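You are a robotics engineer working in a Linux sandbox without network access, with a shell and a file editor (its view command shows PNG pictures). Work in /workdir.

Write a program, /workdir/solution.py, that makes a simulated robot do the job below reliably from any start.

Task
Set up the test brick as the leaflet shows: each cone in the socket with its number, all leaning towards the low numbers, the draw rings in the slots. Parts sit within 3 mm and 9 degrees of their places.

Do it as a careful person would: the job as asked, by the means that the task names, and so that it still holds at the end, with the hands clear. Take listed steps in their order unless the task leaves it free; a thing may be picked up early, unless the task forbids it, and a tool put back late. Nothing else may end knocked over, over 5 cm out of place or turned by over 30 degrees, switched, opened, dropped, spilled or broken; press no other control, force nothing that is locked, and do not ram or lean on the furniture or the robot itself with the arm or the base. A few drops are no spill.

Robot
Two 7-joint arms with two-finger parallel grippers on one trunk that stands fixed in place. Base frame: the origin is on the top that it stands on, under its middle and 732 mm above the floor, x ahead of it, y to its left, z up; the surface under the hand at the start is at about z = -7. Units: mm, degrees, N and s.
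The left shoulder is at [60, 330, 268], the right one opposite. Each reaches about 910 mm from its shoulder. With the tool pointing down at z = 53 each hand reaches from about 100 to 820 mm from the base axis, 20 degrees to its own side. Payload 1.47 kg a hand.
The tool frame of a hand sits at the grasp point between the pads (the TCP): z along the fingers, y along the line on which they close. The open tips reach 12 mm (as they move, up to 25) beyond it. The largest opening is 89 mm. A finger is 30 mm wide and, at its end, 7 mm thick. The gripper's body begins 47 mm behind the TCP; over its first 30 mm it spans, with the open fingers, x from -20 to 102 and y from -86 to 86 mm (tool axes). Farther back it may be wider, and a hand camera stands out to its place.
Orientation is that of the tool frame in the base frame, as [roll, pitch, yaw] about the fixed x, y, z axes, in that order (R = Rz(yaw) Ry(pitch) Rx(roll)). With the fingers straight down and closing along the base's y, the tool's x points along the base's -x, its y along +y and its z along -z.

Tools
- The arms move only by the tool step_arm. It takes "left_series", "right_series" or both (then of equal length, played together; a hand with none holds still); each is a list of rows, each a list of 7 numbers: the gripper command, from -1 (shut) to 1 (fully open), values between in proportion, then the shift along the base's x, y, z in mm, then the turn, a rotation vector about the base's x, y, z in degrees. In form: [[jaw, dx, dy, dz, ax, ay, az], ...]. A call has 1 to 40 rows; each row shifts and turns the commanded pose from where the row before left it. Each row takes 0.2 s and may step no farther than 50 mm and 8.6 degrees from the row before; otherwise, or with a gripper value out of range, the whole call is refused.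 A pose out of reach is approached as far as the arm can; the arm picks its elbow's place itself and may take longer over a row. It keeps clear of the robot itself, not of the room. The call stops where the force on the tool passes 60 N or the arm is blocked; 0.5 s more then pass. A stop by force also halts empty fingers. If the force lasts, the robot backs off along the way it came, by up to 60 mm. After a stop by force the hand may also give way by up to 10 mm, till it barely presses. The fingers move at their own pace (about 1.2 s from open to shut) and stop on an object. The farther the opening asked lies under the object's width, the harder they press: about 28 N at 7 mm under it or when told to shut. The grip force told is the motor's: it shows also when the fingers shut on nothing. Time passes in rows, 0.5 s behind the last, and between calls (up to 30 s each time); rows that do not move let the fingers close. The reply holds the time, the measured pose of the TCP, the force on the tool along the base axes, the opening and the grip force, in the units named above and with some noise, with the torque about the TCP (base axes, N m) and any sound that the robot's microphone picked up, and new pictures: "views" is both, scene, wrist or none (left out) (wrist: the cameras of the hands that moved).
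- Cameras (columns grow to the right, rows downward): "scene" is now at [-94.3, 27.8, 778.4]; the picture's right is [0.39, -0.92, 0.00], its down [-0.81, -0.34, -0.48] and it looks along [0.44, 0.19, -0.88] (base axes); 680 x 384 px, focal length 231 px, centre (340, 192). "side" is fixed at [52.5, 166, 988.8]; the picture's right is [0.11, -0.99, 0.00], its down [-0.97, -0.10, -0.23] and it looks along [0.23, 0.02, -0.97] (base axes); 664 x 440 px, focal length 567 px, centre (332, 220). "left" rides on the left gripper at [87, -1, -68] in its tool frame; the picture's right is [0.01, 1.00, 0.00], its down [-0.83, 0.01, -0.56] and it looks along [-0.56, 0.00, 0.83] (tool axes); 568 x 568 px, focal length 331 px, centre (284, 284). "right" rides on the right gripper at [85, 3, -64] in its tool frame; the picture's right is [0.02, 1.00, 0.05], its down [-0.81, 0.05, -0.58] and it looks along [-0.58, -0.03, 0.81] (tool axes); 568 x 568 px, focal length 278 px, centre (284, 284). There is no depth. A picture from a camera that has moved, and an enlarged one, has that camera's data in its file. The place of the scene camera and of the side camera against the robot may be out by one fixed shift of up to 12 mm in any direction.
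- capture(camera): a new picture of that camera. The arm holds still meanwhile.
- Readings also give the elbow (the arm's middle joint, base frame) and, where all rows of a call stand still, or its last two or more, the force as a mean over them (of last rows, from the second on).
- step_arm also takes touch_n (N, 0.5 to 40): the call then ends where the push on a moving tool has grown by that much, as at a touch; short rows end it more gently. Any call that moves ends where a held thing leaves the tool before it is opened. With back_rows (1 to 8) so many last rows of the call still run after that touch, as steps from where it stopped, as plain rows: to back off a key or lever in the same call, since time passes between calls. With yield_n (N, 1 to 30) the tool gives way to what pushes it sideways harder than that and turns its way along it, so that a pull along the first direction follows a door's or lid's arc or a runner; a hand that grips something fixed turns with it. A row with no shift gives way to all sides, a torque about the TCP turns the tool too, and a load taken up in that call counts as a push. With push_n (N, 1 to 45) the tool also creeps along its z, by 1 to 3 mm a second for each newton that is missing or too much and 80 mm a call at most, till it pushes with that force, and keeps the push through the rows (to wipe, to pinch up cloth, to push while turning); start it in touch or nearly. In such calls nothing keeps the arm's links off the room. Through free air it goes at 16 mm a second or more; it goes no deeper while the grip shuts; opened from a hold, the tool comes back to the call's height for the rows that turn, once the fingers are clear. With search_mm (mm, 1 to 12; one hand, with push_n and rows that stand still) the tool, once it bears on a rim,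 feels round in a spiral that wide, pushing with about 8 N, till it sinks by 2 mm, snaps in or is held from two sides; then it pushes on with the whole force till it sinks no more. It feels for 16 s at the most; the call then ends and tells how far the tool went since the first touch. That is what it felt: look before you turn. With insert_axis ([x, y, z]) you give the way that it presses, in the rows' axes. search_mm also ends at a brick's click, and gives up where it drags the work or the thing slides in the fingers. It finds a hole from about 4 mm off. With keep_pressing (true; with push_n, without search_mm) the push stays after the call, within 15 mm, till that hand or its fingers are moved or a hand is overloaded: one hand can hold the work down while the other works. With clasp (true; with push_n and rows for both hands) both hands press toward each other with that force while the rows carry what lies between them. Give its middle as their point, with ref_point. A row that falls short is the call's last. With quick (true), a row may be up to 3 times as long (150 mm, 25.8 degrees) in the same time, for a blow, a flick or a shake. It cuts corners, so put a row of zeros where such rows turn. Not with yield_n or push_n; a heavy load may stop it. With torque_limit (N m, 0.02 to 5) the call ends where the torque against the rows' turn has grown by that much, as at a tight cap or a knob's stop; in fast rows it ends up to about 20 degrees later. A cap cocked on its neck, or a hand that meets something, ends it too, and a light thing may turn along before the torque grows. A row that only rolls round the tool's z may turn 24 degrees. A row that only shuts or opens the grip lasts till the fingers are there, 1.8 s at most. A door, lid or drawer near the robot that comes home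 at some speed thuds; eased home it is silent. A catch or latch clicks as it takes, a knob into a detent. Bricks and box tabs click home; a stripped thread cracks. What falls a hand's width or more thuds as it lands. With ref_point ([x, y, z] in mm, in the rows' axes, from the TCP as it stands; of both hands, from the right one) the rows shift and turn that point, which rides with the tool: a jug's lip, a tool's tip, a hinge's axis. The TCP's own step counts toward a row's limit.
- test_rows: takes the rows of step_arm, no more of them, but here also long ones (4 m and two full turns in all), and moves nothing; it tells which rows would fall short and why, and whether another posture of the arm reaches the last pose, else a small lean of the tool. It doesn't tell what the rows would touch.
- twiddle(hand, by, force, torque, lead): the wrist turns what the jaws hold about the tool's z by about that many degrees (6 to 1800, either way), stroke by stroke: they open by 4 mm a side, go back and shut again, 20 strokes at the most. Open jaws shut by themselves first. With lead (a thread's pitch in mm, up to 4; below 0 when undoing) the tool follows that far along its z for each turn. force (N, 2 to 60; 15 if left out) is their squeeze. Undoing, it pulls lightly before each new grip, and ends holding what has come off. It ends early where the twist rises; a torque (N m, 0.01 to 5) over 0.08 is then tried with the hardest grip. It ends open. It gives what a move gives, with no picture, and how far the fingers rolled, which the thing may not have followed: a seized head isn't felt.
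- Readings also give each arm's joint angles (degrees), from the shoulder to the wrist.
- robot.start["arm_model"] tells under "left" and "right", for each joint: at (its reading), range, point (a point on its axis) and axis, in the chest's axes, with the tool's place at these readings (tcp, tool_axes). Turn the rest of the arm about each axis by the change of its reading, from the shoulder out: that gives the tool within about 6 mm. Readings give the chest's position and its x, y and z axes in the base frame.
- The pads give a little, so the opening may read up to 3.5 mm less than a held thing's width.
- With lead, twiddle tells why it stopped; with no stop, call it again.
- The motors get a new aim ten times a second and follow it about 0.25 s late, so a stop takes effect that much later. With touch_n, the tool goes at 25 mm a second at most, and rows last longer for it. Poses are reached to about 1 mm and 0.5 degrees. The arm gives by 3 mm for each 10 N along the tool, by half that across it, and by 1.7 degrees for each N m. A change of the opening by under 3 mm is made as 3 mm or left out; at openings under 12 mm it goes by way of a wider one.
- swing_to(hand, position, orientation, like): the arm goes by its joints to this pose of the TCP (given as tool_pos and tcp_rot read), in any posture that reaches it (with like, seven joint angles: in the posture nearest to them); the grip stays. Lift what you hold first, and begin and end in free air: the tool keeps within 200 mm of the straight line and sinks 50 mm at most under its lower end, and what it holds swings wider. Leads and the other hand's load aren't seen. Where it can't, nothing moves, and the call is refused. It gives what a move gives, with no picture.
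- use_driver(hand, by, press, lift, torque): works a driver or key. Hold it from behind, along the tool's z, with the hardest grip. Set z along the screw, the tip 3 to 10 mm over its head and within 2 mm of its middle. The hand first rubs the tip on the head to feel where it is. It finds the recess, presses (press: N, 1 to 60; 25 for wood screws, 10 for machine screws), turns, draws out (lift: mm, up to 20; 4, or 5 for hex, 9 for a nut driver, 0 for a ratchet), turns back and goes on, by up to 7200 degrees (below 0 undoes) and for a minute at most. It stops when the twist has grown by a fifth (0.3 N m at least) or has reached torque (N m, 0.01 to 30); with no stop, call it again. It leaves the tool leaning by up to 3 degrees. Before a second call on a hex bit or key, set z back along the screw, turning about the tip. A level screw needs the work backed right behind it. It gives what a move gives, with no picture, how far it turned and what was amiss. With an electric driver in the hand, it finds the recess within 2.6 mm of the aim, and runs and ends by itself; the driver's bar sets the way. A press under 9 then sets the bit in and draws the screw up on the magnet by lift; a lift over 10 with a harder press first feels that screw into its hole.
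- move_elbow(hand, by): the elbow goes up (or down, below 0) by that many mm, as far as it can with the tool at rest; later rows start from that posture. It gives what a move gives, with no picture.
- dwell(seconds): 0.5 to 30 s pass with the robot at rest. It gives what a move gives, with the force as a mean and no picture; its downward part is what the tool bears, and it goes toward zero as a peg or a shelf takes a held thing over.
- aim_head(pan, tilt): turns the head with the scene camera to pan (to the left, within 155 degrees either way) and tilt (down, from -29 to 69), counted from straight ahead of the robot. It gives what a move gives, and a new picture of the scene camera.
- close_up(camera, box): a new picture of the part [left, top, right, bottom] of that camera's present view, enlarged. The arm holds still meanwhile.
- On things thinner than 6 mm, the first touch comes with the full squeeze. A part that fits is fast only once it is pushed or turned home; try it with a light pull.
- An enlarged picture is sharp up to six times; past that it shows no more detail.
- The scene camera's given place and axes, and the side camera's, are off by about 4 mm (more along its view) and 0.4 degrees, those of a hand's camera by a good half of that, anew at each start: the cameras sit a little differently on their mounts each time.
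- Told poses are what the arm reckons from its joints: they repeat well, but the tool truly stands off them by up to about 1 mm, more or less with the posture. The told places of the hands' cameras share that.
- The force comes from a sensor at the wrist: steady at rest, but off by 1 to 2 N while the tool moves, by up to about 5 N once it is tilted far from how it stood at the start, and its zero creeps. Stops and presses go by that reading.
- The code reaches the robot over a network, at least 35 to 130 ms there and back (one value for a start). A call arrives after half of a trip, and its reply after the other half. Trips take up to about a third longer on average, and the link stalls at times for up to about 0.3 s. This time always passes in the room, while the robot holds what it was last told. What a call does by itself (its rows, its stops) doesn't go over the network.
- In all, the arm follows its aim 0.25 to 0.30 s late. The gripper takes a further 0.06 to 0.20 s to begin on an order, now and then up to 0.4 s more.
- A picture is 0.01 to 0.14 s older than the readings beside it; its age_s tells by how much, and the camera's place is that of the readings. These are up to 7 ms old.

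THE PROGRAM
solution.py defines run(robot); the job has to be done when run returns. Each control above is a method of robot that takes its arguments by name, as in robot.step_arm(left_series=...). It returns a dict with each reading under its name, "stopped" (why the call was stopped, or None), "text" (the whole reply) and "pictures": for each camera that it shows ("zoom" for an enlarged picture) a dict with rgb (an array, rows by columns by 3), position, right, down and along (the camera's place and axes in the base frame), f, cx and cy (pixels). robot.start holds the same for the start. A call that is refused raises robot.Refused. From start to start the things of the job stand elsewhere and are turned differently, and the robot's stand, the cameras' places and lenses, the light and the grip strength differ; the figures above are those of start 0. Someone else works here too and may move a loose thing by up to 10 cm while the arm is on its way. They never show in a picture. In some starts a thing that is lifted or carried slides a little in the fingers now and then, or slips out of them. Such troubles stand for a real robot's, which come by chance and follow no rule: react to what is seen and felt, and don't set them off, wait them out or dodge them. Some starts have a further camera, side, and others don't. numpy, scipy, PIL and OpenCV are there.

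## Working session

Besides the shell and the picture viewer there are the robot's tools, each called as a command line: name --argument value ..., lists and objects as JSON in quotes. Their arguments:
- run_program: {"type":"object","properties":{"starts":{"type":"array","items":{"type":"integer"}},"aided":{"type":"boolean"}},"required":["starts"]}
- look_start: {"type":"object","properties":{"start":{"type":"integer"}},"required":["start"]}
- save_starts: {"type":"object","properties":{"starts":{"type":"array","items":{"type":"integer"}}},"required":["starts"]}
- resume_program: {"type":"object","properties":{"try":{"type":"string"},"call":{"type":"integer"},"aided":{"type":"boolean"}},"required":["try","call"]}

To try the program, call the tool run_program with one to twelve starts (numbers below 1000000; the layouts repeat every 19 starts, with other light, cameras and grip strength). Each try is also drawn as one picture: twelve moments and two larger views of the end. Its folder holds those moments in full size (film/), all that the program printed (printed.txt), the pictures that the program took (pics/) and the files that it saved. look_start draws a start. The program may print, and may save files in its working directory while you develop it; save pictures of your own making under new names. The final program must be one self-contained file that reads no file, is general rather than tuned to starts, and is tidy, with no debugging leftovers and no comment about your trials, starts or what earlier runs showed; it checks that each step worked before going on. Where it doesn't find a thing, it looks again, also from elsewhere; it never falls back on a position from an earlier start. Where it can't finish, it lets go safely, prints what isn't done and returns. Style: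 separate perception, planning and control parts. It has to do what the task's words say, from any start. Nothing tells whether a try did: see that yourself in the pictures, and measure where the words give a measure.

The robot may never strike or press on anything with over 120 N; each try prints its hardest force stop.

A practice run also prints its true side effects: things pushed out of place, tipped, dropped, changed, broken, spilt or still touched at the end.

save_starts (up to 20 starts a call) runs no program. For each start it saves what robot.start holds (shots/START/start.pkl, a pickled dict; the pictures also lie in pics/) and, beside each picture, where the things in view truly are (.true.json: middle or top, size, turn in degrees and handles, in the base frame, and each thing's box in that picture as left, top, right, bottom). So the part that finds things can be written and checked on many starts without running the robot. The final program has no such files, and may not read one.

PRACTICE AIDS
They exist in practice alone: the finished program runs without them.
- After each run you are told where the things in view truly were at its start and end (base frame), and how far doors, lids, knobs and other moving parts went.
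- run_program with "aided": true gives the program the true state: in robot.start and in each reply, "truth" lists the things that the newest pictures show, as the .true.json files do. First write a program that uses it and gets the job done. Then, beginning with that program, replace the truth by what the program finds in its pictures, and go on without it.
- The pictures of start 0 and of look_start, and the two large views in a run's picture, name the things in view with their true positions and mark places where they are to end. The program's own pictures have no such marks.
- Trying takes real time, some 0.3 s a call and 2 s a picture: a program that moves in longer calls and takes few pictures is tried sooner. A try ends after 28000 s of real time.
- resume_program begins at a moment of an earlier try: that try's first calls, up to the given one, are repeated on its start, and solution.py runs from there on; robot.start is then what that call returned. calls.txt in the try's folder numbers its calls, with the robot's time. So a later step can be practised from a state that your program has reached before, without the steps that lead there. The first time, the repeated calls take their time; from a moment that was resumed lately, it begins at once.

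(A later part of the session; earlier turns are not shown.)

```bash
cd /workdir && cat src/g_control.py
```

```text
# ======================================================================================
# Control
# ======================================================================================

class Setback(Exception):
    """A step did not work out."""


class Slip(Exception):
    """A part fell out of the fingers."""


class Body:
    """Moves the arms and takes pictures; keeps the arms' state up to date."""

    def __init__(self, robot):
        self.robot = robot
        self.arms = [Arm(name, robot.start) for name in HANDS]
        self.jaw = {arm: 1.0 for arm in self.arms}
        self.pictures = dict(robot.start["pictures"])

    def other(self, arm):
        return self.arms[arm is self.arms[0]]

    def call(self, control, **arguments):
        try:
            reply = getattr(self.robot, control)(**arguments)
        except self.robot.Refused as refusal:
            raise Setback(f"{control} was refused: {refusal}") from None
        for arm in self.arms:
            if arm.name + "_tool_pos" in reply:
                arm.read(reply)
        self.pictures.update(reply.get("pictures") or {})
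        for arm in self.arms:
            if arm.part is not None and arm.opening < 2.5:
                part, arm.part = arm.part, None
                part.last_seen = apply(arm.tool @ arm.hold, part.shape.middle) * [1, 1, 0]
                raise Slip(f"{part.name} slipped out of the fingers")
        return reply

    def rows(self, arm, path, step, spin):
        rows = []
        for start, end in zip([arm.tool, *path], path):
            distance, angle = gap(start, end)
            count = int(max(distance / step, angle / spin)) + 1
            change = np.concatenate(difference(start, end)) / count
            rows += [[self.jaw[arm], *change.tolist()]] * count
        return rows

    def reaches(self, arm, path):
        """Whether the robot itself expects to follow this path."""
        stride = len(path) // 38 + 1
        rows = self.rows(arm, path[::-stride][::-1], 1000, 180)
        reply = self.call("test_rows", **{arm.name + "_series": rows})
        return not any("fall short" in key for key in reply)

    def follow(self, arm, path, step=48.0, **options):
        """Moves the tool through the poses. Returns why it was stopped, or None."""
        rows = self.rows(arm, path, step, 8.4)
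        for first in range(0, len(rows), 40):
            series = {arm.name + "_series": rows[first:first + 40]}
            stopped = self.call("step_arm", **series, **options)["stopped"]
            if stopped:
                return stopped
        return None

    def move(self, arm, path, **options):
        stopped = self.follow(arm, path, **options)
        if stopped:
            raise Setback(stopped)

    def settle(self, arm, tool, within=0.3):
        """Brings the measured pose on to the wanted one."""
        for _ in range(4):
            distance, angle = gap(arm.tool, tool)
            if distance < within and angle < 1.5 * within:
                return
            self.move(arm, [tool], step=15)

    def swing(self, arm, postures):
        """Takes the arm through these joint angles, all of which leave the tool where it is."""
        position = arm.tool[:3, 3].tolist()
        angles = Rotation.from_matrix(arm.tool[:3, :3]).as_euler("xyz", degrees=True).tolist()
        for joints in postures:
            reply = self.call("swing_to", hand=arm.name, position=position, orientation=angles,
                              like=joints.tolist())
            if reply["stopped"]:
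                raise Setback(reply["stopped"])

    def grip(self, arm, opening):
        self.jaw[arm] = float(np.clip(2 * opening / FULL_OPENING - 1, -1, 1))
        self.follow(arm, [arm.tool])

    def cover(self, camera):
        """The robot's own solids, which may hide things from that camera."""
        solids = [(solid, np.eye(4)) for solid in MAST]
        for arm in self.arms:
            hand = gripper_solids(arm.tool, arm.opening)
            solids += hand[:-1] + [arm.column()] if arm.name == camera else hand + arm.solids()
        return solids

    def view(self, camera, picture):
        """A picture just taken, with the camera's place corrected as far as that is known."""
        offset = np.zeros(3)
        for arm in self.arms:
            if arm.name == camera and arm.correction is not None:
                offset = arm.tool[:3, :3] @ arm.correction
        return View(picture, offset, self.cover(camera))

    def look(self, camera):
        return self.view(camera, self.call("capture", camera=camera)["pictures"][camera])

    def zoom(self, camera, points, margin):
        """An enlarged view of the points, with a margin in mm."""
        lens = View(self.pictures[camera])
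        for arm in self.arms:
            if arm.name == camera:
                lens.pose = arm.tool @ arm.camera
        pixels = np.clip(lens.project(points), 0, lens.size)
        extent = np.ptp(pixels, axis=0) + 2 * margin / lens.mm_per_pixel(np.mean(points, 0))
        half = lens.size / 2 * np.clip((extent / lens.size).max(), 1 / 6, 1)
        middle = np.clip((pixels.min(0) + pixels.max(0)) / 2, half, lens.size - half)
        box = np.round([*middle - half, *middle + half]).astype(int).tolist()
        return self.view(camera, self.call("close_up", camera=camera, box=box)["pictures"]["zoom"])


class Pilot:
    """Takes the hands from place to place, one at a time, along planned routes."""

    def __init__(self, body, world):
        self.body, self.world = body, world
        self.arms = sorted(body.arms, key=lambda arm: length(arm.shoulder - world.area()[:3, 3]))
        self.parked = set()

    def planner(self, arm, *without):
        return Planner(self.world, arm, self.body.other(arm), without)

    def prospect(self, arm, *without):
        """A planner for the time when the other arm has made room."""
        other = self.body.other(arm)
        return Planner(self.world, arm, other, without, alone=other not in self.parked)

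    def drive(self, arm, goals, without=(), tries=64):
        """Takes the hand to the first of the goals to which there is a clear way."""
        planner, hand = self.planner(arm, *without), hand_bodies(arm.opening, arm.load())
        if gap(arm.tool, planner.raised(hand, arm.tool))[0] < 15:
            with contextlib.suppress(Setback):
                self.body.swing(arm, planner.straightening(hand))
        for goal in goals:
            for route in itertools.islice(planner.routes(hand, goal, tries), 3):
                if self.body.reaches(arm, route.path):
                    self.body.move(arm, route.path)
                    self.body.settle(arm, goal, within=4)
                    return
        raise Setback(f"the {arm.name} arm has no clear way")

    def park(self, arm):
        if arm not in self.parked:
            places = self.planner(arm).parking_places(hand_bodies(arm.opening, arm.load()))
            with contextlib.suppress(Setback):
                self.drive(arm, places, tries=5)
            self.parked.add(arm)

    def employ(self, arm):
        self.park(self.body.other(arm))
        self.parked.discard(arm)

    def travel(self, arm, goal, *without):
        self.employ(arm)
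        self.drive(arm, [goal], without)

    def rise(self, arm):
        """Lifts the hand straight up, clear of the kit."""
        above = self.planner(arm).raised(hand_bodies(arm.opening, arm.load()), arm.tool)
        if gap(arm.tool, above)[0] > 3:
            self.body.move(arm, [above], step=25)

    def visit(self, target, distance, unlike=()):
        """Brings a hand camera to where it sees the target; returns that camera's name."""
        for arm in self.arms:
            hand = hand_bodies(arm.opening, arm.load())
            if next(self.prospect(arm).viewpoints(hand, target, distance, unlike), None) is None:
                continue
            self.employ(arm)
            places = self.planner(arm).viewpoints(hand, target, distance, unlike)
            with contextlib.suppress(Setback):
                self.drive(arm, itertools.islice(places, 12), tries=16)
                return arm.name
        raise Setback("no hand can get a view of the place")
```

```bash
cd /workdir && cat src/h_job.py
```

```text
# ======================================================================================
# The job
# ======================================================================================

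GOOD_BLOCK, GOOD_PART, CLEAR_PART = 0.58, 0.72, 0.9


class Missing(Setback):
    """A thing was not found anywhere."""


class Scout:
    """Looks for the things and keeps what is known of them up to date."""

    def __init__(self, body, world, pilot):
        self.body, self.world, self.pilot = body, world, pilot
        self.glimpses = collections.deque(maxlen=8)

    def look(self, camera):
        """A whole picture. One that shows open fingers also tells where their camera sits."""
        view = self.body.look(camera)
        for arm in self.body.arms:
            if arm.name == camera and arm.correction is None and arm.opening > FULL_OPENING - 1:
                arm.correction = calibrate(View(self.body.pictures[camera]), arm.tool)
                return self.body.view(camera, self.body.pictures[camera])
        return view

    def cameras(self):
        """Cameras that overlook the bench: first the fixed ones, then the hands' from many places."""
        yield from (camera for camera in ("scene", "side") if camera in self.body.pictures)
        for x, y in ((-270, 0), (0, -50), (270, 0), (-300, -220), (300, -220), (0, -270),
                     (-420, 180), (420, 180)):
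            with contextlib.suppress(Setback):
                yield self.pilot.visit(apply(self.world.area(), [x, y, 0]), 400)
        for arm in self.body.arms:
            self.pilot.park(arm)
        yield "scene"

    def search(self, things):
        """Looks all over the bench for some blocks and parts; returns those it does not find."""
        for camera in self.cameras():
            view = self.look(camera)
            things = [thing for thing in things if not (
                self.spot_part if isinstance(thing, Part) else self.spot_block)(thing, camera, view)]
            if not things:
                break
        return things

    def spot_block(self, shape, camera, view):
        world = self.world
        others = world.screens(shape, *(part for part in world.parts if part.pose is not None))
        for rough in find_blocks(view, shape, world.area(), world.scale, others)[:2]:
            close = self.body.zoom(camera, apply(rough.pose, shape.corners), 45)
            match = best_of(find_blocks(close, shape, world.area(), world.scale, others))
            if match.quality > GOOD_BLOCK:
                world.move_block(shape, match.pose)
                return True
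        return False

    def track_block(self, shape, camera, view):
        """Whether a block shows in the view, where it was or elsewhere."""
        match = fit_block(view, shape, self.world.blocks[shape], 4, self.world.screens(shape))
        if match.quality > GOOD_BLOCK:
            self.world.move_block(shape, match.pose)
        return match.quality > GOOD_BLOCK or self.spot_block(shape, camera, view)

    def require_block(self, shape, camera, view):
        """Makes sure of a block that should be in the view; else looks for it from elsewhere."""
        if not self.track_block(shape, camera, view):
            raise Setback("a block is gone" if self.search([shape]) else "a block was moved")

    def spot_part(self, part, camera, view):
        """Finds a loose part by its colour and shape; nearest to where it was, if that is known."""
        world = self.world
        others = world.screens(part)
        blobs = find_blobs(view, part.tint, world.area(), others)
        points = [view.on_plane(pixel, Z * (world.table + 25)) for pixel, _ in blobs[:4]]
        if part.last_seen is not None:
            points.sort(key=lambda point: length(point - part.last_seen))
        for point in points:
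            close = self.body.zoom(camera, [point], 65)
            blobs = find_blobs(close, part.tint, world.area(), others)[:3]
            if not blobs:
                continue
            pixel, colour = min(blobs, key=lambda blob: length(blob[0] - close.project(point)))
            match = find_part(close, part.shape, colour, world.rests(part.shape, point), pixel, others)
            if match.quality < GOOD_PART and camera in HANDS:
                match = self.triangulate(part, Glimpse(close, pixel, colour))
            if match.quality > GOOD_PART and not world.is_taken(part, match.pose):
                world.place(part, match.pose)
                return True
        return False

    def triangulate(self, part, glimpse):
        """Tries a part that leans on something, if it was glimpsed from another side before."""
        world = self.world
        pairs = [(earlier, glimpse) for other, earlier in self.glimpses if other is part]
        self.glimpses.append((part, glimpse))
        return best_of(find_tumbled(pair, part.shape, world.scale, world.table, world.solids(part))
                       for pair in pairs)

    def recognise(self, part, view, spread):
        """Whether a part is about where it is thought to be; if so, its pose is refined."""
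        match = fit_part(view, part.shape, part.pose, spread, self.world.screens(part))
        if match.quality > GOOD_PART:
            self.world.place(part, match.pose)
        return match.quality > GOOD_PART

    def align(self, shape, view):
        """Whether a block is just where it is thought to be; if so, its pose is refined."""
        world = self.world
        match = fit_block(view, shape, world.blocks[shape], 2, world.screens(shape), height_doubt=1.0)
        if match.quality > GOOD_BLOCK:
            world.move_block(shape, match.pose)
        return match.quality > GOOD_BLOCK

    def examine(self, part, camera):
        """Measures a part against its block in one picture; tells whether both were found."""
        view = self.body.zoom(camera, apply(part.pose, part.shape.corners), 35)
        return self.align(part.carrier, view) and any(
            self.recognise(part, view, spread) for spread in (SEATED, LOOSE))

    def locate(self, part):
        """Takes a close look at a part, wherever it has got to."""
        world = self.world
        self.glimpses.clear()
        for _ in range(3):
            eyes = []
            while part.last_seen is not None and len(eyes) < 3:
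                camera = self.pilot.visit(part.last_seen, 270 + 50 * len(eyes), eyes)
                view = self.look(camera)
                eyes.append(view.eye)
                for shape, pose in list(world.blocks.items()):
                    if shape is part.carrier:
                        self.require_block(shape, camera, view)
                    elif view.shows(pose[:3, 3]):
                        self.track_block(shape, camera, view)
                if part.carrier and self.examine(part, camera) or self.spot_part(part, camera, view):
                    return
            world.place(part, None)
            if self.search([part]):
                break
        raise Missing(f"{part.name} cannot be found")

    def close_view(self, shape, eyes):
        """An enlarged view of a block, from a side not looked from yet."""
        for _ in range(3):
            with contextlib.suppress(Setback):
                camera = self.pilot.visit(self.world.blocks[shape][:3, 3], 270, eyes)
                self.require_block(shape, camera, self.look(camera))
                corners = apply(self.world.blocks[shape], shape.corners)
                return self.body.zoom(camera, np.vstack([corners, corners + 50 * Z]), 5)
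        raise Setback("a block cannot be seen from close by")

    def measure_kit(self):
        """Takes the bench's height and the kit's size from views of the brick."""
        world, views = self.world, []
        for _ in range(6):
            view = self.close_view(BRICK, [view.eye for view, _ in views])
            views = [(earlier, pose) for earlier, pose in views if is_near(pose, world.blocks[BRICK], 12, 1.5)]
            views.append((view, world.blocks[BRICK]))
            if len(views) > 2:
                match = measure_block([view for view, _ in views], BRICK, world.blocks[BRICK],
                                      world.solids(BRICK))
                if match.quality > GOOD_BLOCK:
                    return world.gauge(match.pose)
                del views[0]
        raise Setback("the brick cannot be measured")

    def read_holder(self):
        """Finds how each cone stands in the holder, and tells them apart by their colours."""
        world, eyes = self.world, []
        matches, colours = [[] for _ in HOLES], [[] for _ in HOLES]
        while len(eyes) < 5 and min(consensus(found).quality for found in matches) < 1.5:
            view = self.close_view(HOLDER, eyes)
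            eyes.append(view.eye)
            holder = world.blocks[HOLDER]
            for k, hole in enumerate(HOLES):
                match, colour = find_cone_in_hole(view, holder @ shift(hole - HOLE_DEPTH * Z), world.solids())
                if match.quality > GOOD_PART:
                    matches[k].append(Match(match.quality, inverse(holder) @ match.pose))
                    colours[k].append(colour)
        filled = [k for k, found in enumerate(matches) if found]
        for k, index in zip(filled, name_cones([np.median(colours[k], 0) for k in filled])):
            world.place(world.cones[index], world.blocks[HOLDER] @ consensus(matches[k]).pose)


class Handler:
    """Picks parts up and sets them down."""

    def __init__(self, body, world, pilot, scout):
        self.body, self.world, self.pilot, self.scout = body, world, pilot, scout
        self.moved = 0

    def aim(self, arm, part, doubt):
        """Looks at a part from the hand that comes for it."""
        lean = 0 if is_resting(part.shape, part.pose) else 2
        view = self.body.zoom(arm.name, apply(part.pose, part.shape.corners), 14)
        found = self.scout.recognise(part, view, [doubt, doubt, 0.5, lean, lean, 2.5 * doubt])
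        if not found and self.pilot.planner(arm).sees(arm.tool, part.pose[:3, 3]):
            raise Setback(f"{part.name} is not where it was")

    def take(self, part, transfer):
        body, arm = self.body, transfer.arm
        relative = inverse(part.pose) @ transfer.grip.tool
        arm.tried.append(transfer.grip.tool)
        self.pilot.employ(arm)
        body.grip(arm, transfer.opening)
        self.pilot.travel(arm, hover(transfer.grip.tool, part.shape, part.pose))
        self.aim(arm, part, 3)
        tool = part.pose @ relative
        body.settle(arm, hover(tool, part.shape, part.pose), within=1)
        body.move(arm, [tool], step=5, touch_n=7)
        self.aim(arm, part, 2)
        body.settle(arm, part.pose @ relative)
        if transfer.grip.grazing and body.follow(arm, [shift(-12 * Z) @ arm.tool], step=1, touch_n=3):
            advance = tip_reach(transfer.grip.width) - tip_reach(arm.opening)
            body.settle(arm, shift(Z * (advance + 0.6)) @ arm.tool)
        body.grip(arm, transfer.grip.width - 9 if transfer.grip.grazing else 0)
        if abs(arm.opening + 1.5 - transfer.grip.width) > 3.5:
            body.grip(arm, transfer.opening)
            raise Setback(f"the fingers did not close on {part.name}")
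        arm.part, arm.hold, arm.hold_opening = part, inverse(arm.tool) @ part.pose, arm.opening
        self.world.place(part, None)
        body.move(arm, [shift(20 * Z) @ arm.tool], step=7)

    def see_hold(self, arm, view):
        """Measures how the part sits in the fingers; they close further on a cone that slides."""
        shape, guess, slide, drops = arm.part.shape, arm.tool @ arm.hold, 4.0, (0, 8, 16, 24)
        if shape is CONE and arm.opening < CONE_HEIGHT / 2:
            guess = guess @ shift(Z * (arm.opening - arm.hold_opening) / CONE_TAPER)
            slide, drops = 2.5, (0,)
        frame = pad_frame(apply(arm.tool, Z * tip_reach(arm.opening)), arm.tool[:3, 1])
        others = self.world.solids()
        match = fit_part(view, shape, guess, [1.8, 1.2, slide, 4, 3, 2], others, frame)
        for drop in drops:
            if match.quality > CLEAR_PART:
                break
            slid = fit_part(view, shape, shift(drop * frame[:3, 2]) @ guess, [4, 1.2, 6, 4, 15, 5],
                            others, frame)
            match = best_of([match, Match(slid.quality - 0.04, slid.pose)])
        arm.hold = inverse(arm.tool) @ (match.pose if match.quality > GOOD_PART else guess)
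        arm.hold_opening = arm.opening

    def lower(self, arm, seated, depth):
        """Feels the held part down into a seat of this depth; tells whether it went in."""
        body = self.body
        body.settle(arm, shift(Z * (depth + 5)) @ seated, within=1)
        path = [shift(Z * height) @ seated for height in (depth + 3, -7)]
        if not any(body.follow(arm, path[first:], step=2, touch_n=6) for first in (0, 1, 1)):
            raise Setback(f"there is nothing under {arm.part.name}")
        touched = (arm.tool - seated)[2, 3]
        if touched < 3.5 or depth < 1:
            return touched < 5
        if touched > depth + 2.5:
            arm.hold = inverse(arm.tool) @ shift(Z * (depth - touched)) @ arm.tool @ arm.hold
            return False
        body.follow(arm, [arm.tool] * 3, push_n=8, search_mm=3, insert_axis=[0, 0, -1])
        return (arm.tool - seated)[2, 3] < max(3, touched - 6)

    def put(self, arm, goal):
        """Sets the held part down at a goal in or on a block; tells whether it got there."""
        body, world, scout, part = self.body, self.world, self.scout, arm.part
        block = world.block_under(part, goal)
        seat = inverse(world.blocks[block]) @ goal
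        depth = -apply(seat, part.shape.corners)[:, 2].min() * world.scale

        def seated():
            return world.blocks[block] @ seat @ inverse(arm.hold)

        def check_plan():
            if not is_near(planned, seated(), 20, 9):
                raise Setback(f"{part.name} has shifted in the fingers, or its place was moved")

        planned = seated()
        arm.tried.append(planned)
        self.pilot.travel(arm, self.pilot.planner(arm).raised(hand_bodies(arm.opening, arm.load()), planned))
        scout.require_block(block, arm.name, body.look(arm.name))
        self.see_hold(arm, body.zoom(arm.name, apply(arm.tool @ arm.hold, part.shape.corners), 20))
        check_plan()
        body.move(arm, [shift(Z * (depth + 36)) @ seated()], step=15)
        for _ in range(3):
            body.move(arm, [shift(Z * (depth + 18)) @ seated()], step=5, touch_n=8)
            view = body.zoom(arm.name, [apply(world.blocks[block] @ seat, Z * (depth + 15))], 50)
            if not scout.align(block, view):
                raise Setback(f"the place for {part.name} is not where it was")
            self.see_hold(arm, view)
            check_plan()
            if self.lower(arm, seated(), depth):
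                break
        else:
            return False
        self.release(arm, world.blocks[block] @ seat)
        if not scout.examine(part, arm.name):
            raise Setback(f"{part.name} does not stand as it was put")
        return True

    def release(self, arm, pose):
        """Opens the fingers and draws them off a part that has come to rest at this pose."""
        part, arm.part = arm.part, None
        self.moved += 1
        self.world.place(part, pose)
        self.body.grip(arm, arm.opening + 1.5 + RELEASE)
        self.body.move(arm, [hover(arm.tool, part.shape, pose)], step=12)

    def let_go(self, arm):
        """Leaves the held part on whatever is under it."""
        height = apply(arm.tool @ arm.hold, arm.part.shape.corners)[:, 2].min() - self.world.table
        self.body.follow(arm, [shift(-Z * (height + 3)) @ arm.tool], step=5, touch_n=5)
        self.release(arm, arm.tool @ arm.hold)

    def withdraw(self):
        for arm in self.body.arms:
            for _ in range(2):
                with contextlib.suppress(Setback, Slip):
                    self.pilot.rise(arm)


class Job:
    def __init__(self, robot):
        self.body = body = Body(robot)
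        for arm in body.arms:
            arm.correction = calibrate(View(body.pictures[arm.name]), arm.tool)
        self.world = world = World(*self.get_bearings(), body.arms)
        self.pilot = Pilot(body, world)
        self.scout = Scout(body, world, self.pilot)
        self.handler = Handler(body, world, self.pilot, self.scout)
        self.pending = list(world.parts)

    def overviews(self):
        body = self.body
        yield body.view("scene", body.pictures["scene"])
        for pan, tilt in ((0, 50), (35, 50), (-35, 50)):
            yield body.view("scene", body.call("aim_head", pan=pan, tilt=tilt)["pictures"]["scene"])
        yield from (body.look(camera) for camera in ("side", *HANDS) if camera in body.pictures)

    def get_bearings(self):
        """The poses of the leaflet and of the bench."""
        for view in self.overviews():
            leaflet = find_leaflet(view)
            if leaflet is not None:
                near = [self.body.view(hand, self.body.pictures[hand]) for hand in HANDS]
                return leaflet, find_bench([view, *near], leaflet)
        raise Missing("the leaflet cannot be found")

    def survey(self):
        world, scout = self.world, self.scout
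        if scout.search([BRICK, HOLDER]):
            raise Missing("the brick or the cones' holder cannot be found")
        scout.measure_kit()
        scout.read_holder()
        scout.search([part for part in world.parts if part.pose is None])

    def choose(self, part, pose, goals):
        """The transfers of a part from this pose to one of the goals, the best first."""
        options = []
        for extra, arm in zip((0, 4), self.pilot.arms):
            found = self.pilot.prospect(arm, part).transfers(part, pose, goals)
            options += [transfer._replace(cost=transfer.cost + extra) for transfer in found]
            if options and options[0].cost < 7:
                break
        return sorted(options, key=lambda transfer: transfer.cost)

    def plan(self, part):
        """The next transfer of a part: to its place, or else to where it can be gripped better."""
        world = self.world

        def standing_up(pose):
            return (self.choose(part, pose, world.goals(part))
                    or self.choose(part, pose, world.stages(part)))[:1]

        options = standing_up(part.pose)
        steps = [] if options else self.choose(part, part.pose, world.perches(part, part.pose))
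        while steps and len(options) < 4:
            first = steps[0]
            options += [first._replace(cost=first.cost + then.cost) for then in standing_up(first.goal)]
            steps = [step for step in steps if step.goal is not first.goal]
        if not options:
            raise Setback(f"there is no way to take {part.name}")
        return min(options, key=lambda transfer: transfer.cost)

    def difficulty(self, part):
        options = [] if part.pose is None else self.choose(part, part.pose, self.world.goals(part))
        return options[0].cost if options else 0.0

    def hand_with(self, part):
        return next((arm for arm in self.body.arms if arm.part is part), None)

    def advance(self, part, sure, regrip):
        """Makes one attempt to bring a part to its place, or to a stage if it needs a new grip."""
        world = self.world
        if arm := self.hand_with(part):
            planner = self.pilot.prospect(arm)
            choices = [world.goals(part), world.stages(part)][::-1 if regrip else 1]
            choices.append(world.perches(part, arm.tool @ arm.hold))
            goal = next((pose for pose in map(planner.delivery, choices) if pose is not None), None)
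            if goal is None:
                self.handler.let_go(arm)
                raise Setback(f"{part.name} cannot be set down as it is held")
        else:
            if not sure:
                self.scout.locate(part)
            if world.is_set(part):
                return
            transfer = self.plan(part)
            self.handler.take(part, transfer)
            goal = transfer.goal
        if not self.handler.put(self.hand_with(part), goal):
            raise Setback(f"{part.name} does not go in")

    def set_up(self, part):
        """Brings a part to its place, going on after setbacks; tells whether it got there."""
        sure, held_for = part.carrier is HOLDER, 0
        for _ in range(8):
            try:
                self.advance(part, sure, regrip=held_for % 4 == 3)
                if self.world.is_set(part):
                    return True
                sure = part.carrier is HOLDER
            except (Setback, Slip) as setback:
                print(setback)
                if isinstance(setback, Missing):
                    break
                sure = False
            finally:
                self.handler.withdraw()
            held_for = held_for + 1 if self.hand_with(part) else 0
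        self.free_hands()
        return False

    def inspect(self):
        """The parts that are not clearly seen to sit in their places."""
        view = self.scout.close_view(BRICK, [])
        self.scout.align(BRICK, view)
        return [part for part in self.world.parts if not (
            part.carrier is BRICK and self.scout.recognise(part, view, SEATED) and self.world.is_set(part))]

    def do(self):
        self.survey()
        for cone in self.world.cones:
            if self.set_up(cone):
                self.pending.remove(cone)
        for ring in sorted(self.world.rings, key=self.difficulty, reverse=True):
            if self.set_up(ring):
                self.pending.remove(ring)
        for _ in range(3):
            moved = self.handler.moved
            self.pending = [part for part in self.inspect() if not self.set_up(part)]
            if self.handler.moved == moved:
                break

    def free_hands(self):
        for arm in self.body.arms:
            if arm.part is not None:
                with contextlib.suppress(Setback, Slip):
                    self.handler.let_go(arm)
        self.handler.withdraw()

    def finish(self):
        """Leaves the hands empty and clear of the work, and reports."""
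        self.free_hands()
        for arm in self.body.arms:
            self.pilot.park(arm)
        names = ", ".join(part.name for part in self.pending)
        print(f"Not done: {names}." if names else "All cones and rings sit in the brick.")


def run(robot):
    try:
        job = Job(robot)
    except Setback as setback:
        print(f"Nothing is done: {setback}.")
        return
    try:
        job.do()
    except Setback as setback:
        print(setback)
    job.finish()
```

```bash
cd /workdir && cat src/c_vision.py src/d_finding.py
```

```text
# ======================================================================================
# Perception: pictures, and fitting models to them
# ======================================================================================

OPPONENT = np.array([[1 / 3, 1 / 3, 1 / 3], [1, -1, 0], [0.5, 0.5, -1]], np.float32)
Scan = collections.namedtuple("Scan", "index outline pixels normals step probe offsets peaks darkens")


def blur(image, sigma):
    return cv2.GaussianBlur(image, (0, 0), sigma)


def sample(image, pixels):
    """Values at sub-pixel places, given as an array of rows by columns by 2."""
    pixels = np.clip(pixels - 0.5, -1e4, 1e4).astype(np.float32)
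    return cv2.remap(image, pixels, None, cv2.INTER_LINEAR, borderMode=cv2.BORDER_REPLICATE)


def tone(rgb):
    """Log brightness, red against green and yellow against blue; shade leaves the last two."""
    return np.log(np.asarray(rgb, np.float32) + 6) @ OPPONENT.T


class View:
    """A picture with its camera. `cover` lists the (solid, pose) pairs that may hide things."""

    def __init__(self, picture, offset=(0, 0, 0), cover=()):
        self.rgb = np.asarray(picture["rgb"], np.float32)
        self.pose = shift(offset) @ camera_pose(picture)
        self.eye = self.pose[:3, 3]
        self.f = picture["f"]
        self.centre = np.array([picture["cx"], picture["cy"]])
        self.size = np.array(self.rgb.shape[1::-1])
        self.cover = self.in_frame(cover)
        self.free = np.pad(1 - self.silhouette(self.cover)[1:-1, 1:-1], 1).astype(np.float32)
        self.contrast = blur(self.rgb @ OPPONENT.T, 0.8)
        slopes = np.linalg.norm(self.contrast[::3, 2::3] - self.contrast[::3, :-2:3], axis=2) / 2
        self.grain = max(0.25, float(np.percentile(slopes, 40)))
        self.tones = tone(blur(self.rgb, 1.0))

    def pixels(self, local):
        """Pixels of points in the camera's own axes."""
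        return self.centre + self.f * local[..., :2] / np.maximum(local[..., 2:], 1.0)

    def project(self, points):
        return self.pixels(apply(inverse(self.pose), points))

    def rays(self, pixels):
        flat = (np.asarray(pixels, float) - self.centre) / self.f
        return np.concatenate([flat, np.ones_like(flat[..., :1])], -1) @ self.pose[:3, :3].T

    def on_plane(self, pixels, point, normal=Z):
        rays = self.rays(pixels)
        return self.eye + rays * (((point - self.eye) @ normal) / (rays @ normal))[..., None]

    def contains(self, pixels, border=2):
        return np.all((pixels > border) & (pixels < self.size - border), -1)

    def in_frame(self, solids):
        """Those of the (solid, pose) pairs that reach into the picture."""
        corners = self.rays(self.size * [[0, 0], [1, 0], [1, 1], [0, 1]])
        inward = np.vstack([np.cross(corners, np.roll(corners, -1, 0)), self.pose[:3, 2]])
        return [(solid, pose) for solid, pose in solids
                if ((apply(pose, solid.corners) - self.eye) @ inward.T).max(0).min() > 0]

    def hidden(self, points, others=()):
        out = np.zeros(len(points), bool)
        for solid, pose in [*self.cover, *others]:
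            back = inverse(pose)
            out |= solid.entry(apply(back, self.eye), apply(back, points), 1 / size_of(pose)) < 1
        return out

    def shows(self, point):
        return self.contains(self.project(point), 20) and not self.hidden(point[None])[0]

    def mm_per_pixel(self, point):
        return max(apply(inverse(self.pose), point)[2], 1.0) / self.f

    def fill(self, clouds, shrink=1):
        """A mask of the hulls of some sets of points, in a picture that many times smaller."""
        mask = np.zeros(tuple(self.size[::-1] // shrink), np.uint8)
        for points in clouds:
            corners = np.clip(self.project(points) / shrink - 0.5, -2e4, 2e4)
            cv2.fillConvexPoly(mask, cv2.convexHull((corners * 16).astype(np.int32)), 1, shift=4)
        return mask

    def silhouette(self, solids, shrink=1):
        return self.fill([apply(pose, solid.corners) for solid, pose in solids], shrink)

    def tone_at(self, points):
        return np.median(sample(self.tones, self.project(points)[None])[0], 0)

    def background(self, width):
        """The tones of the picture with all things removed that are well under `width` pixels."""
        size = np.maximum(self.size * min(1.0, 21 / width), 8).astype(int)
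        small = cv2.resize(np.uint8(self.rgb), tuple(size), interpolation=cv2.INTER_AREA)
        return tone(cv2.resize(cv2.medianBlur(small, 21), tuple(self.size)))

    def likeness(self, colour):
        """For each pixel, from 0 to 1, how much it looks like a surface of this tone."""
        off = self.tones - colour
        spread = 0.05 + 0.2 * length(np.median(off[::8, ::8, 1:], (0, 1)))
        too_dark = np.clip(-off[..., 0] - 0.45, 0, None) / 0.25
        return np.exp(-0.5 * ((off[..., 1:] ** 2).sum(-1) / spread ** 2 + too_dark ** 2))


class Sighting:
    """A shape in a view, among `others` that may hide it.

    With a likeness map it is a coloured part, without one a light block with dark holes.
    """

    def __init__(self, view, shape, likeness=None, others=()):
        self.view, self.shape, self.likeness = view, shape, likeness
        self.others = view.in_frame(others)

    def scan(self, pose, reach):
        """Reads the picture across the shape's lines, to `reach` mm on either side of them."""
        view, shape = self.view, self.shape
        index, outline = shape.lines_seen(apply(inverse(pose), view.eye))
        world = apply(pose, shape.points[index])
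        pixels = view.project(world)
        keep = view.contains(pixels, 3) & ~view.hidden(world, self.others)
        if not keep.any():
            return None
        index, outline, pixels = index[keep], outline[keep], pixels[keep]
        step = view.mm_per_pixel(np.median(world[keep], 0))
        along, out = (view.project(apply(pose, shape.points[index] + 0.1 * d[index])) - pixels
                      for d in (shape.along, shape.out))
        along = unit(along)
        normals = along[:, ::-1] * [1, -1]
        normals *= np.where((normals * out).sum(1) < 0, -1, 1)[:, None]
        span = int(np.clip(np.ceil(reach / step), 2, 60))
        probe = pixels[:, None] + np.arange(-span - 3, span + 4)[:, None] * normals[:, None]
        profile = np.mean([sample(view.contrast, probe + k * along[:, None])
                           for k in (-1.5, 0, 1.5)], 0)
        slope = (profile[:, 2:] - profile[:, :-2]) / 2
        strength = np.linalg.norm(slope, axis=2)
        a, b, c = strength[:, 1:-3], strength[:, 2:-2], strength[:, 3:-1]
        fine = np.clip(0.5 * (a - c) / np.minimum(a - 2 * b + c, -1e-6), -0.5, 0.5)
        return Scan(index, outline, pixels, normals, step, probe, np.arange(-span, span + 1) + fine,
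                    b * ((b >= a) & (b >= c)), slope[:, 2:-2, 0] < 0)

    def find_edges(self, pose, reach):
        """Picks for each point of the shape's lines the likeliest edge near it."""
        scan = self.scan(pose, reach)
        if scan is None:
            self.points, self.found, self.normals = np.zeros((1, 3)), np.zeros(2), np.zeros((1, 2))
            self.weights, self.step = np.zeros(1), 1.0
            return
        span = scan.offsets.shape[1] // 2
        if self.likeness is None:
            fits = np.where(scan.darkens, 1.0, 0.4 * ~self.shape.on_rim[scan.index, None])
        else:
            like = sample(self.likeness, scan.probe)
            fits = np.where(scan.outline[:, None], np.clip(like[:, :-6] - like[:, 6:], 0.12, 1),
                            0.5 * (reach < 1.5))
        score = np.sqrt(scan.peaks) * fits * np.exp(-0.5 * (scan.offsets / span) ** 2)
        pick = np.arange(len(score)), score.argmax(1)
        self.points, self.normals, self.step = self.shape.points[scan.index], scan.normals, scan.step
        self.found = scan.pixels + scan.offsets[pick][:, None] * scan.normals
        self.weights = np.clip((scan.peaks[pick] - 0.7) / 2.5, 0, 1) * np.clip(fits[pick] * 4, 0, 1)

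    def misses(self, pose):
        """How far, in pixels, the lines at this pose lie from the edges found."""
        return ((self.view.project(apply(pose, self.points)) - self.found) * self.normals).sum(1)

    def support(self, pose, rims_only=False):
        """The share of the shape's lines that lies on clear edges; the outline counts most."""
        scan = self.scan(pose, 1.5)
        if scan is None:
            return 0.0
        clear = (np.clip(scan.peaks / self.view.grain - 2, 0, 1)
                 * np.clip(4 * scan.peaks / (scan.peaks.max(1, keepdims=True) + 1e-6), 0, 1))
        hits = (clear * np.exp(-(scan.offsets / max(1.6, 0.5 / scan.step)) ** 2)).max(1)
        on_rim = self.shape.on_rim[scan.index]
        weights = on_rim if rims_only else np.where(scan.outline, 1.0, 0.3 + 0.2 * on_rim)
        return float(hits @ weights / max(weights.sum(), 30))


def fit_edges(sightings, poses_of, spread, reaches, start=0.0):
    """Finds the numbers x for which poses_of(x) lays each sighting's shape on its edges.

    `spread` tells how far each number may plausibly be from zero; `reaches` are the
    narrowing search widths in mm.
    """
    spread = np.asarray(spread, float)
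    free = np.flatnonzero(spread > 0)
    x = np.zeros(len(spread)) + start
    prior = np.diag(spread[free] ** -2.0)

    def misses(values):
        return np.concatenate([s.misses(p) for s, p in zip(sightings, poses_of(values))])

    for reach in reaches:
        for sighting, pose in zip(sightings, poses_of(x)):
            sighting.find_edges(pose, reach)
        weights = np.concatenate([s.weights for s in sightings])
        width = np.concatenate([np.full(len(s.weights), max(0.7, 0.3 * reach / s.step))
                                for s in sightings])
        now = misses(x)
        steps = np.eye(len(x))[free] * 1e-4
        slopes = np.stack([(misses(x + step) - now) / 1e-4 for step in steps], 1)
        for _ in range(5):
            now = misses(x)
            trust = weights / (1 + (now / width) ** 2) ** 2 / (3 * width) ** 2
            normal = slopes.T @ (slopes * trust[:, None]) + prior
            x[free] -= np.linalg.solve(normal, slopes.T @ (trust * now) + prior @ x[free])
    return x


# ======================================================================================
# Perception: finding the things
# ======================================================================================

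TABLE_GUESS = -5.0
SEARCH_AREA = (620, 450)
# How far a part may be from a guess: shifts along and turns about x, y and z.
RESTING, SEATED, LOOSE = [3, 3, 0.5, 0, 0, 8], [1.5, 1.5, 0.7, 5, 5, 5], [3, 3, 3, 8, 8, 8]
Match = collections.namedtuple("Match", "quality pose")
NO_MATCH = Match(0.0, None)
Glimpse = collections.namedtuple("Glimpse", "view pixel colour")


def best_of(matches):
    return max(matches, key=lambda match: match.quality, default=NO_MATCH)


def ranked(matches):
    return sorted(matches, key=lambda match: -match.quality)


def consensus(matches):
    """The best match, rated by the sum of the qualities of all that agree with it."""
    def backing(pose):
        return sum(m.quality for m in matches if is_near(m.pose, pose, 5, 15))

    return best_of(Match(backing(m.pose), m.pose) for m in ranked(matches))


def level_grid(frame, half_x, half_y, step):
    """Points of a frame's x-y plane, as rows (along y) by columns (along x) by 3."""
    x, y = np.meshgrid(*(np.arange(-round(h / step), round(h / step) + 1) * step
                         for h in (half_x, half_y)))
    return apply(frame, np.stack([x, y, 0 * x], -1))


def rectify(view, image, points, others=()):
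    """An image's values at a grid of points, and whether each point is in plain sight."""
    pixels = view.project(points)
    return sample(image, pixels), sample(view.free - view.silhouette(view.in_frame(others)), pixels) > 0.5


def find_leaflet(view):
    """The scaled pose of the leaflet, a large light board that faces the robot, or None."""
    light = cv2.morphologyEx(view.tones[..., 0], cv2.MORPH_CLOSE, np.ones((7, 7)))
    table, seen = rectify(view, light, level_grid(shift([250, 0, TABLE_GUESS]), 150, 250, 10))
    bench = np.median(table[seen] if seen.any() else light)
    paper = np.clip((light - bench - 0.3) / 0.45, 0, 1)
    steps = np.linspace(0.06, 0.94, 7)[:, None]
    edges = list(zip(SHEET, np.roll(SHEET, -1, 0)))
    border = np.vstack([a + steps * (b - a) for a, b in edges])
    outward = np.repeat([unit((a + b) / 2 - SHEET.mean(0)) for a, b in edges], len(steps), 0)

    def contrast(layers, pose, places, width):
        probes = apply(pose, np.vstack([border - width * outward, border + width * outward]))
        inner, outer = np.split(sample(layers, view.project(places[:, None] + probes)), 2, 1)
        return ((inner[..., 0] - 1.5 * outer[..., 0]) * inner[..., 1] * outer[..., 1]).mean(1)

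    coarse, fine = (np.dstack([blur(paper, sigma), view.free]) for sigma in (2.5, 0.5))
    places = level_grid(shift([600, 0, TABLE_GUESS]), 300, 600, 15).reshape(-1, 3)
    guesses, fits = [], []
    for yaw, size in itertools.product(range(-180, 12, 4), (0.96, 1.03, 1.1)):
        pose = turn(Z * yaw) @ scaling(size)
        score = contrast(coarse, pose, places, 16)
        guesses.append(Match(score.max(), shift(places[score.argmax()]) @ pose))
    for (_, guess), widest in itertools.product(ranked(guesses)[:10], (25, 12)):
        def poses(x):
            return [nudged(guess, x) @ scaling(1 + x[6])]

        sighting = Sighting(view, LEAFLET, paper)
        reaches = [reach for reach in (25, 18, 12, 8, 6) if reach <= widest]
        pose, = poses(fit_edges([sighting], poses, [30, 30, 2, 0, 0, 8, 0.06], reaches))
        fits.append(Match(sighting.support(pose) * contrast(fine, pose, np.zeros((1, 3)), 9)[0], pose))
    quality, pose = best_of(fits)
    return pose if quality > 0.2 else None


def find_bench(views, leaflet):
    """A frame under the leaflet whose x runs along the planks, and so along the back wall."""
    frame = upright(leaflet[:3, 3], heading(leaflet[:3, 0]))
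    points = level_grid(frame @ shift([0, -330, 0]), 480, 300, 2.0)
    grains = []
    for view in views:
        light, free = rectify(view, tone(view.rgb)[..., 0], points, [(LEAFLET_STAND, leaflet)])
        if free.any():
            bare = free & (np.abs(blur(light, 2) - np.median(light[free])) < 0.35)
            grain = np.clip(blur(light, 0.8) - blur(light, 2.5), -0.05, 0.05)
            grains.append(grain * cv2.erode(np.uint8(bare), np.ones((9, 9))))

    def streakiness(yaw):
        across = (points @ (frame @ turn(Z * yaw))[:3, 1] / 4).ravel()
        strips = (across - across.min() + 0.25).astype(int)
        return sum((np.bincount(strips, grain.ravel()) ** 4).sum() for grain in grains)

    return frame @ turn(Z * max(np.arange(-35, 35, 0.5), key=streakiness))


def calibrate(view, tool):
    """By how much, in tool axes, a hand camera sits off its told place; None if unclear."""
    pads = [(x, y, z) for x in (-5, 5) for y in (-45, 45) for z in (-5, -15)]
    dark = np.clip(1 - (view.tones[..., 0] - view.tone_at(apply(tool, pads))[0]) / 0.7, 0, 1)
    sighting = Sighting(view, OPEN_FINGERS, dark, [(KNUCKLES, tool)])
    x = fit_edges([sighting], lambda x: [tool @ shift(x)], [3, 3, 3], [7, 5, 3, 2, 1, 0.7])
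    return -x if sighting.support(tool @ shift(x)) > 0.6 else None


def block_cues(view, points, step, others):
    """Two maps of a level grid: how yellowish and light it is, and where small spots stand out."""
    rgb, seen = rectify(view, blur(view.rgb, 0.8), points, others)
    tones, ground = tone(rgb), tone(cv2.medianBlur(np.uint8(rgb), int(30 / step) * 2 + 1))
    wood = tones @ np.float32([0.4, -0.4, 1])
    wood -= np.percentile(wood[seen], 35) if seen.any() else 0
    spots = np.linalg.norm((tones - ground) * [0.7, 1, 1], axis=-1)
    return [np.float32(seen * (cue.clip(0, 0.5) - 0.15)) for cue in (wood, spots)]


def block_patterns(shape, points):
    """The weights of both cues at these points of a block's top and of its surroundings."""
    beyond = (np.abs(points[..., :2]) - shape.corners.max(0)[:2]).max(-1)
    holes = np.zeros(beyond.shape, bool)
    for corners, _ in shape.rims:
        inward = np.cross(Z, np.roll(corners, -1, 0) - corners)
        holes |= (points @ inward.T - (corners * inward).sum(1)).min(-1) > 0
    top, around = (beyond < 0) & ~holes, np.abs(beyond - 16) < 12
    return [a / a.sum() - b / b.sum() for a, b in ((top, around), (holes, top | around))]


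def fit_block(view, shape, guess, doubt, others=(), size_doubt=0.0, height_doubt=0.0):
    """Refines the pose of a block, which may be off by about `doubt` mm."""
    def poses(x):
        return [nudged(guess, x) @ scaling(1 + x[6])]

    sighting = Sighting(view, shape, None, others)
    reaches = [r for r in (8, 5, 3) if r <= 2 * doubt] + [2, 1, 0.6]
    x = fit_edges([sighting], poses, [doubt, doubt, height_doubt, 0, 0, doubt / 2, size_doubt], reaches)
    pose = poses(x)[0]
    quality = sighting.support(pose)
    return Match(min(quality, sighting.support(pose, rims_only=True)) if size_doubt else quality, pose)


def find_blocks(view, shape, area, scale, others=()):
    """Matches for the brick or the holder anywhere round the level frame `area`, the best first."""
    step, yaws = 3.0, np.arange(0, 360, 4)
    points = level_grid(area @ shift(-Z * shape.corners[:, 2].min() * scale), *SEARCH_AREA, step)
    left, top, width, height = cv2.boundingRect(np.uint8(view.contains(view.project(points))))
    if min(width, height) < 20:
        return []
    points = points[top:top + height, left:left + width]
    cues = block_cues(view, points, step, others)
    patterns = block_patterns(shape, level_grid(np.eye(4), 168, 168, step) / scale)
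    side = len(patterns[0])
    best, best_yaw = np.full((2, height, width), -1.0)
    for yaw in yaws:
        spin = cv2.getRotationMatrix2D((side // 2, side // 2), -float(yaw), 1)
        score = sum(cv2.filter2D(cue, -1, cv2.warpAffine(pattern, spin, (side, side)),
                                 borderType=cv2.BORDER_CONSTANT) for cue, pattern in zip(cues, patterns))
        best_yaw[score > best] = yaw
        best = np.maximum(best, score)
    matches = []
    while len(matches) < 4 and best.max() > 0.06:
        peak = np.unravel_index(best.argmax(), best.shape)
        rough = upright(points[peak], heading(area[:3, 0]) + best_yaw[peak]) @ scaling(scale)
        quality, pose = best_of(fit_block(view, shape, rough @ turn(Z * flip), 5, others, size_doubt=0.04)
                                for flip in (0, 180))
        matches.append(Match(quality, squared(pose) @ scaling(scale)))
        best[np.linalg.norm(points - points[peak], axis=-1) < 80] = -1
    return ranked(matches)


def measure_block(views, shape, guess, others=()):
    """A block's pose with its true height and scale, from views of different sides."""
    def poses(x):
        return [nudged(guess, x) @ scaling(1 + x[6])] * len(views)

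    sightings = [Sighting(view, shape, None, others) for view in views]
    x = fit_edges(sightings, poses, [5, 5, 6, 0, 0, 2, 0.04], [6, 4, 3, 2, 1.5, 1])
    pose = poses(x)[0]
    return Match(min(fit_block(view, shape, pose, 1, others).quality for view in views), pose)


def part_mask(view, shape, pose, shrink=1):
    """The pixels that a part fills; one can see through a ring."""
    mask = view.silhouette(shape.placed(pose), shrink)
    bores = [view.fill([apply(pose, corners)], shrink) for corners, _ in shape.rims]
    return mask & ~np.min(bores, 0) if bores else mask


def colour_in(view, mask):
    chosen = view.tones[(mask > 0) & (view.free > 0)]
    return np.median(chosen, 0) if len(chosen) else np.zeros(3, np.float32)


def refine(sightings, guess, spread, reach, shakes=0, frame=None):
    """Lays a part on the edges within reach; `spread` tells how far it may shift and turn.

    A poor fit may have caught on a wrong edge, and is shaken up to so many times.
    """
    def poses(x):
        return [nudged(guess, x, frame)] * len(sightings)

    def attempt(start, widest):
        reaches = [r for r in (8, 5, 3, 2, 1, 0.6) if r <= widest]
        x = fit_edges(sightings, poses, spread, reaches, start)
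        support = np.mean([s.support(pose) for s, pose in zip(sightings, poses(x))])
        return support - 0.003 * length(x / np.maximum(spread, 1e-6)) ** 2, x

    quality, best = attempt(0.0, reach)
    for k, jolt in enumerate(np.random.default_rng(0).normal(size=(shakes, 6)) * spread):
        if k and quality > 0.96 - k / 600:
            break
        start, widest = ((best + jolt / 2, 2), (best + jolt / 2, 3), (jolt, 3))[k % 3] if k else (0.0, 1)
        rival, x = attempt(start, widest)
        if rival > quality + 0.005:
            quality, best = rival, x
    return Match(quality, poses(best)[0])


def polish(sightings, guess, spread, frame=None):
    return refine(sightings, guess, spread, max(3, 2 * max(spread[:3])), 36, frame)


def fit_part(view, shape, guess, spread, others=(), frame=None):
    """Refines the pose of a part that is known to within a few mm."""
    likeness = view.likeness(colour_in(view, part_mask(view, shape, guess)))
    return polish([Sighting(view, shape, likeness, others)], guess, spread, frame)


def find_cone_in_hole(view, floor, others):
    """The match and the colour of a cone that stands, turned any way, on a hole's floor."""
    colour = view.tone_at(apply(floor, np.vstack([circle(3, 6) + Z * z for z in range(16, 34, 3)])))
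    sightings = [Sighting(view, CONE, view.likeness(colour), others)]
    rough = best_of(refine(sightings, floor @ turn(Z * yaw), RESTING, 5) for yaw in range(0, 360, 20))
    match = best_of(fit_part(view, CONE, rough.pose @ turn(Z * yaw), RESTING, others)
                    for yaw in ((0,) if rough.quality > 0.9 else (0, 120, 240)))
    return match, colour_in(view, part_mask(view, CONE, match.pose))


def name_cones(colours):
    """For the tones of some cones in the same light, which of CONE_TINTS each one has."""
    known = np.array(list(CONE_TINTS.values()))
    if len(colours) < 3:
        return ()
    return min(itertools.permutations(range(len(known)), len(colours)),
               key=lambda order: np.var(colours - known[list(order)], 0) @ [0.1, 1, 1])


def find_blobs(view, tint, area, others):
    """Small patches that differ from the bench by about this tint, the likeliest first.

    Each is given by its middle in the picture and its colour.
    """
    tones, seen = rectify(view, view.tones, level_grid(area, *SEARCH_AREA, 8), others)
    bench = np.median(tones[seen], 0) if seen.sum() > 10 else np.median(view.tones, (0, 1))
    ground = view.background(110 / view.mm_per_pixel(view.on_plane(view.size / 2, area[:3, 3])))
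    weights = np.float32([0.3, 1, 0.7])
    off, wanted = (view.tones - ground) * weights, (bench + tint - ground) * weights
    scale = np.maximum(np.linalg.norm(wanted, axis=-1), 0.15)
    share = (off * unit(wanted)).sum(-1) / scale
    astray = np.linalg.norm(np.cross(off, unit(wanted)), axis=-1) / scale
    score = np.minimum(share, 1.2) - astray / np.maximum(share, 1)
    screens = [pair for pair in view.in_frame(others) if pair[0] not in BRICK.solids + HOLDER.solids]
    mask = np.uint8((score > 0.25) & (view.free > view.silhouette(screens)))
    count, labels, stats, middles = cv2.connectedComponentsWithStats(
        cv2.morphologyEx(mask, cv2.MORPH_OPEN, np.ones((2, 2))))
    blobs = []
    for k in range(1, count):
        point = view.on_plane(middles[k], area[:3, 3] + 25 * Z)
        extent = stats[k, cv2.CC_STAT_AREA] * view.mm_per_pixel(point) ** 2
        if 120 < extent < 6000 and np.all(np.abs(apply(inverse(area), point)[:2]) < SEARCH_AREA):
            merit = score[labels == k].mean() * min(extent, 600)
            blobs.append((merit, middles[k], colour_in(view, labels == k)))
    return [blob[1:] for blob in sorted(blobs, key=lambda blob: -blob[0])]


def find_part(view, shape, colour, rests, pixel, others=()):
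    """The best match near a pixel for a part that lies, turned any way, in one of these rests."""
    sighting = Sighting(view, shape, view.likeness(colour), others)
    shrink = max(1, int(1.0 / view.mm_per_pixel(view.on_plane(pixel, rests[0][:3, 3]))))
    evidence = cv2.resize(np.float32((sighting.likeness - 0.35) * view.free),
                          tuple(view.size // shrink), interpolation=cv2.INTER_AREA)
    slack = 20
    evidence = np.pad(evidence, slack)
    guesses = []
    for rest, yaw in itertools.product(rests, range(0, 360, 10)):
        pose = turn(Z * yaw) @ rest
        middle = apply(pose, shape.middle)
        mask = part_mask(view, shape, shift(view.on_plane(pixel, middle) - middle) @ pose, shrink)
        halo = cv2.dilate(mask, np.ones((7, 7)))
        left, top, width, height = cv2.boundingRect(halo)
        if not width:
            continue
        pattern = np.float32(1.5 * mask - 0.5 * halo)[top:top + height, left:left + width]
        window = evidence[top:top + height + 2 * slack, left:left + width + 2 * slack]
        _, score, _, at = cv2.minMaxLoc(cv2.matchTemplate(window, pattern, cv2.TM_CCORR))
        found = view.on_plane(pixel + (np.array(at) - slack) * shrink, middle)
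        guesses.append(Match(score, shift(found - middle) @ pose))
    match = best_of(refine([sighting], guess.pose, RESTING, 3) for guess in ranked(guesses)[:16])
    return polish([sighting], match.pose, RESTING) if match.quality > 0.3 else match


def find_tumbled(glimpses, shape, scale, table, others):
    """The match of a part that may lean any way, from glimpses of it from two sides."""
    views = [glimpse.view for glimpse in glimpses]
    rays = [unit(view.rays(pixel)) for view, pixel, _ in glimpses]
    across = [np.eye(3) - np.outer(ray, ray) for ray in rays]
    if angle_between(*rays) < 20:
        return NO_MATCH
    centre = np.linalg.solve(sum(across), sum(a @ view.eye for a, view in zip(across, views)))
    if length(across[0] @ (centre - views[0].eye)) > 12 or not -15 < centre[2] - table < 100:
        return NO_MATCH
    sightings = [Sighting(view, shape, view.likeness(colour), others) for view, _, colour in glimpses]
    body = (shape.points - 1.5 * shape.out)[::len(shape.points) // 70]
    heart = body.mean(0)
    likenesses = [blur(s.likeness, 1 / s.view.mm_per_pixel(centre)) for s in sightings]
    random = np.random.default_rng(0)
    turns, places = Rotation.random(600, random), np.tile(centre, (600, 1))
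    for keep, jolt in ((300, 5.0), (150, 3.0), (80, 2.0), (40, 1.2)):
        family = np.repeat(np.arange(len(places)), 40)
        jolts = random.normal(size=(len(family), 6)) * jolt
        jolts[::40] = 0
        turns = Rotation.from_rotvec(3 * jolts[:, 3:], degrees=True) * turns[family]
        places = places[family] + jolts[:, :3]
        points = scale * (body - heart) @ turns.as_matrix().swapaxes(1, 2) + places[:, None]
        score = sum(sample(likeness, view.project(points)).mean(1)
                    for view, likeness in zip(views, likenesses)).reshape(-1, 40)
        fittest = np.argsort(-score.max(1))[:keep]
        chosen = 40 * fittest + score.argmax(1)[fittest]
        turns, places = turns[chosen], places[chosen]
    rough = best_of(refine(sightings, make_pose(scale * axes, place) @ shift(-heart), LOOSE, 5)
                    for axes, place in zip(turns.as_matrix(), places))
    return polish(sightings, rough.pose, LOOSE)
```

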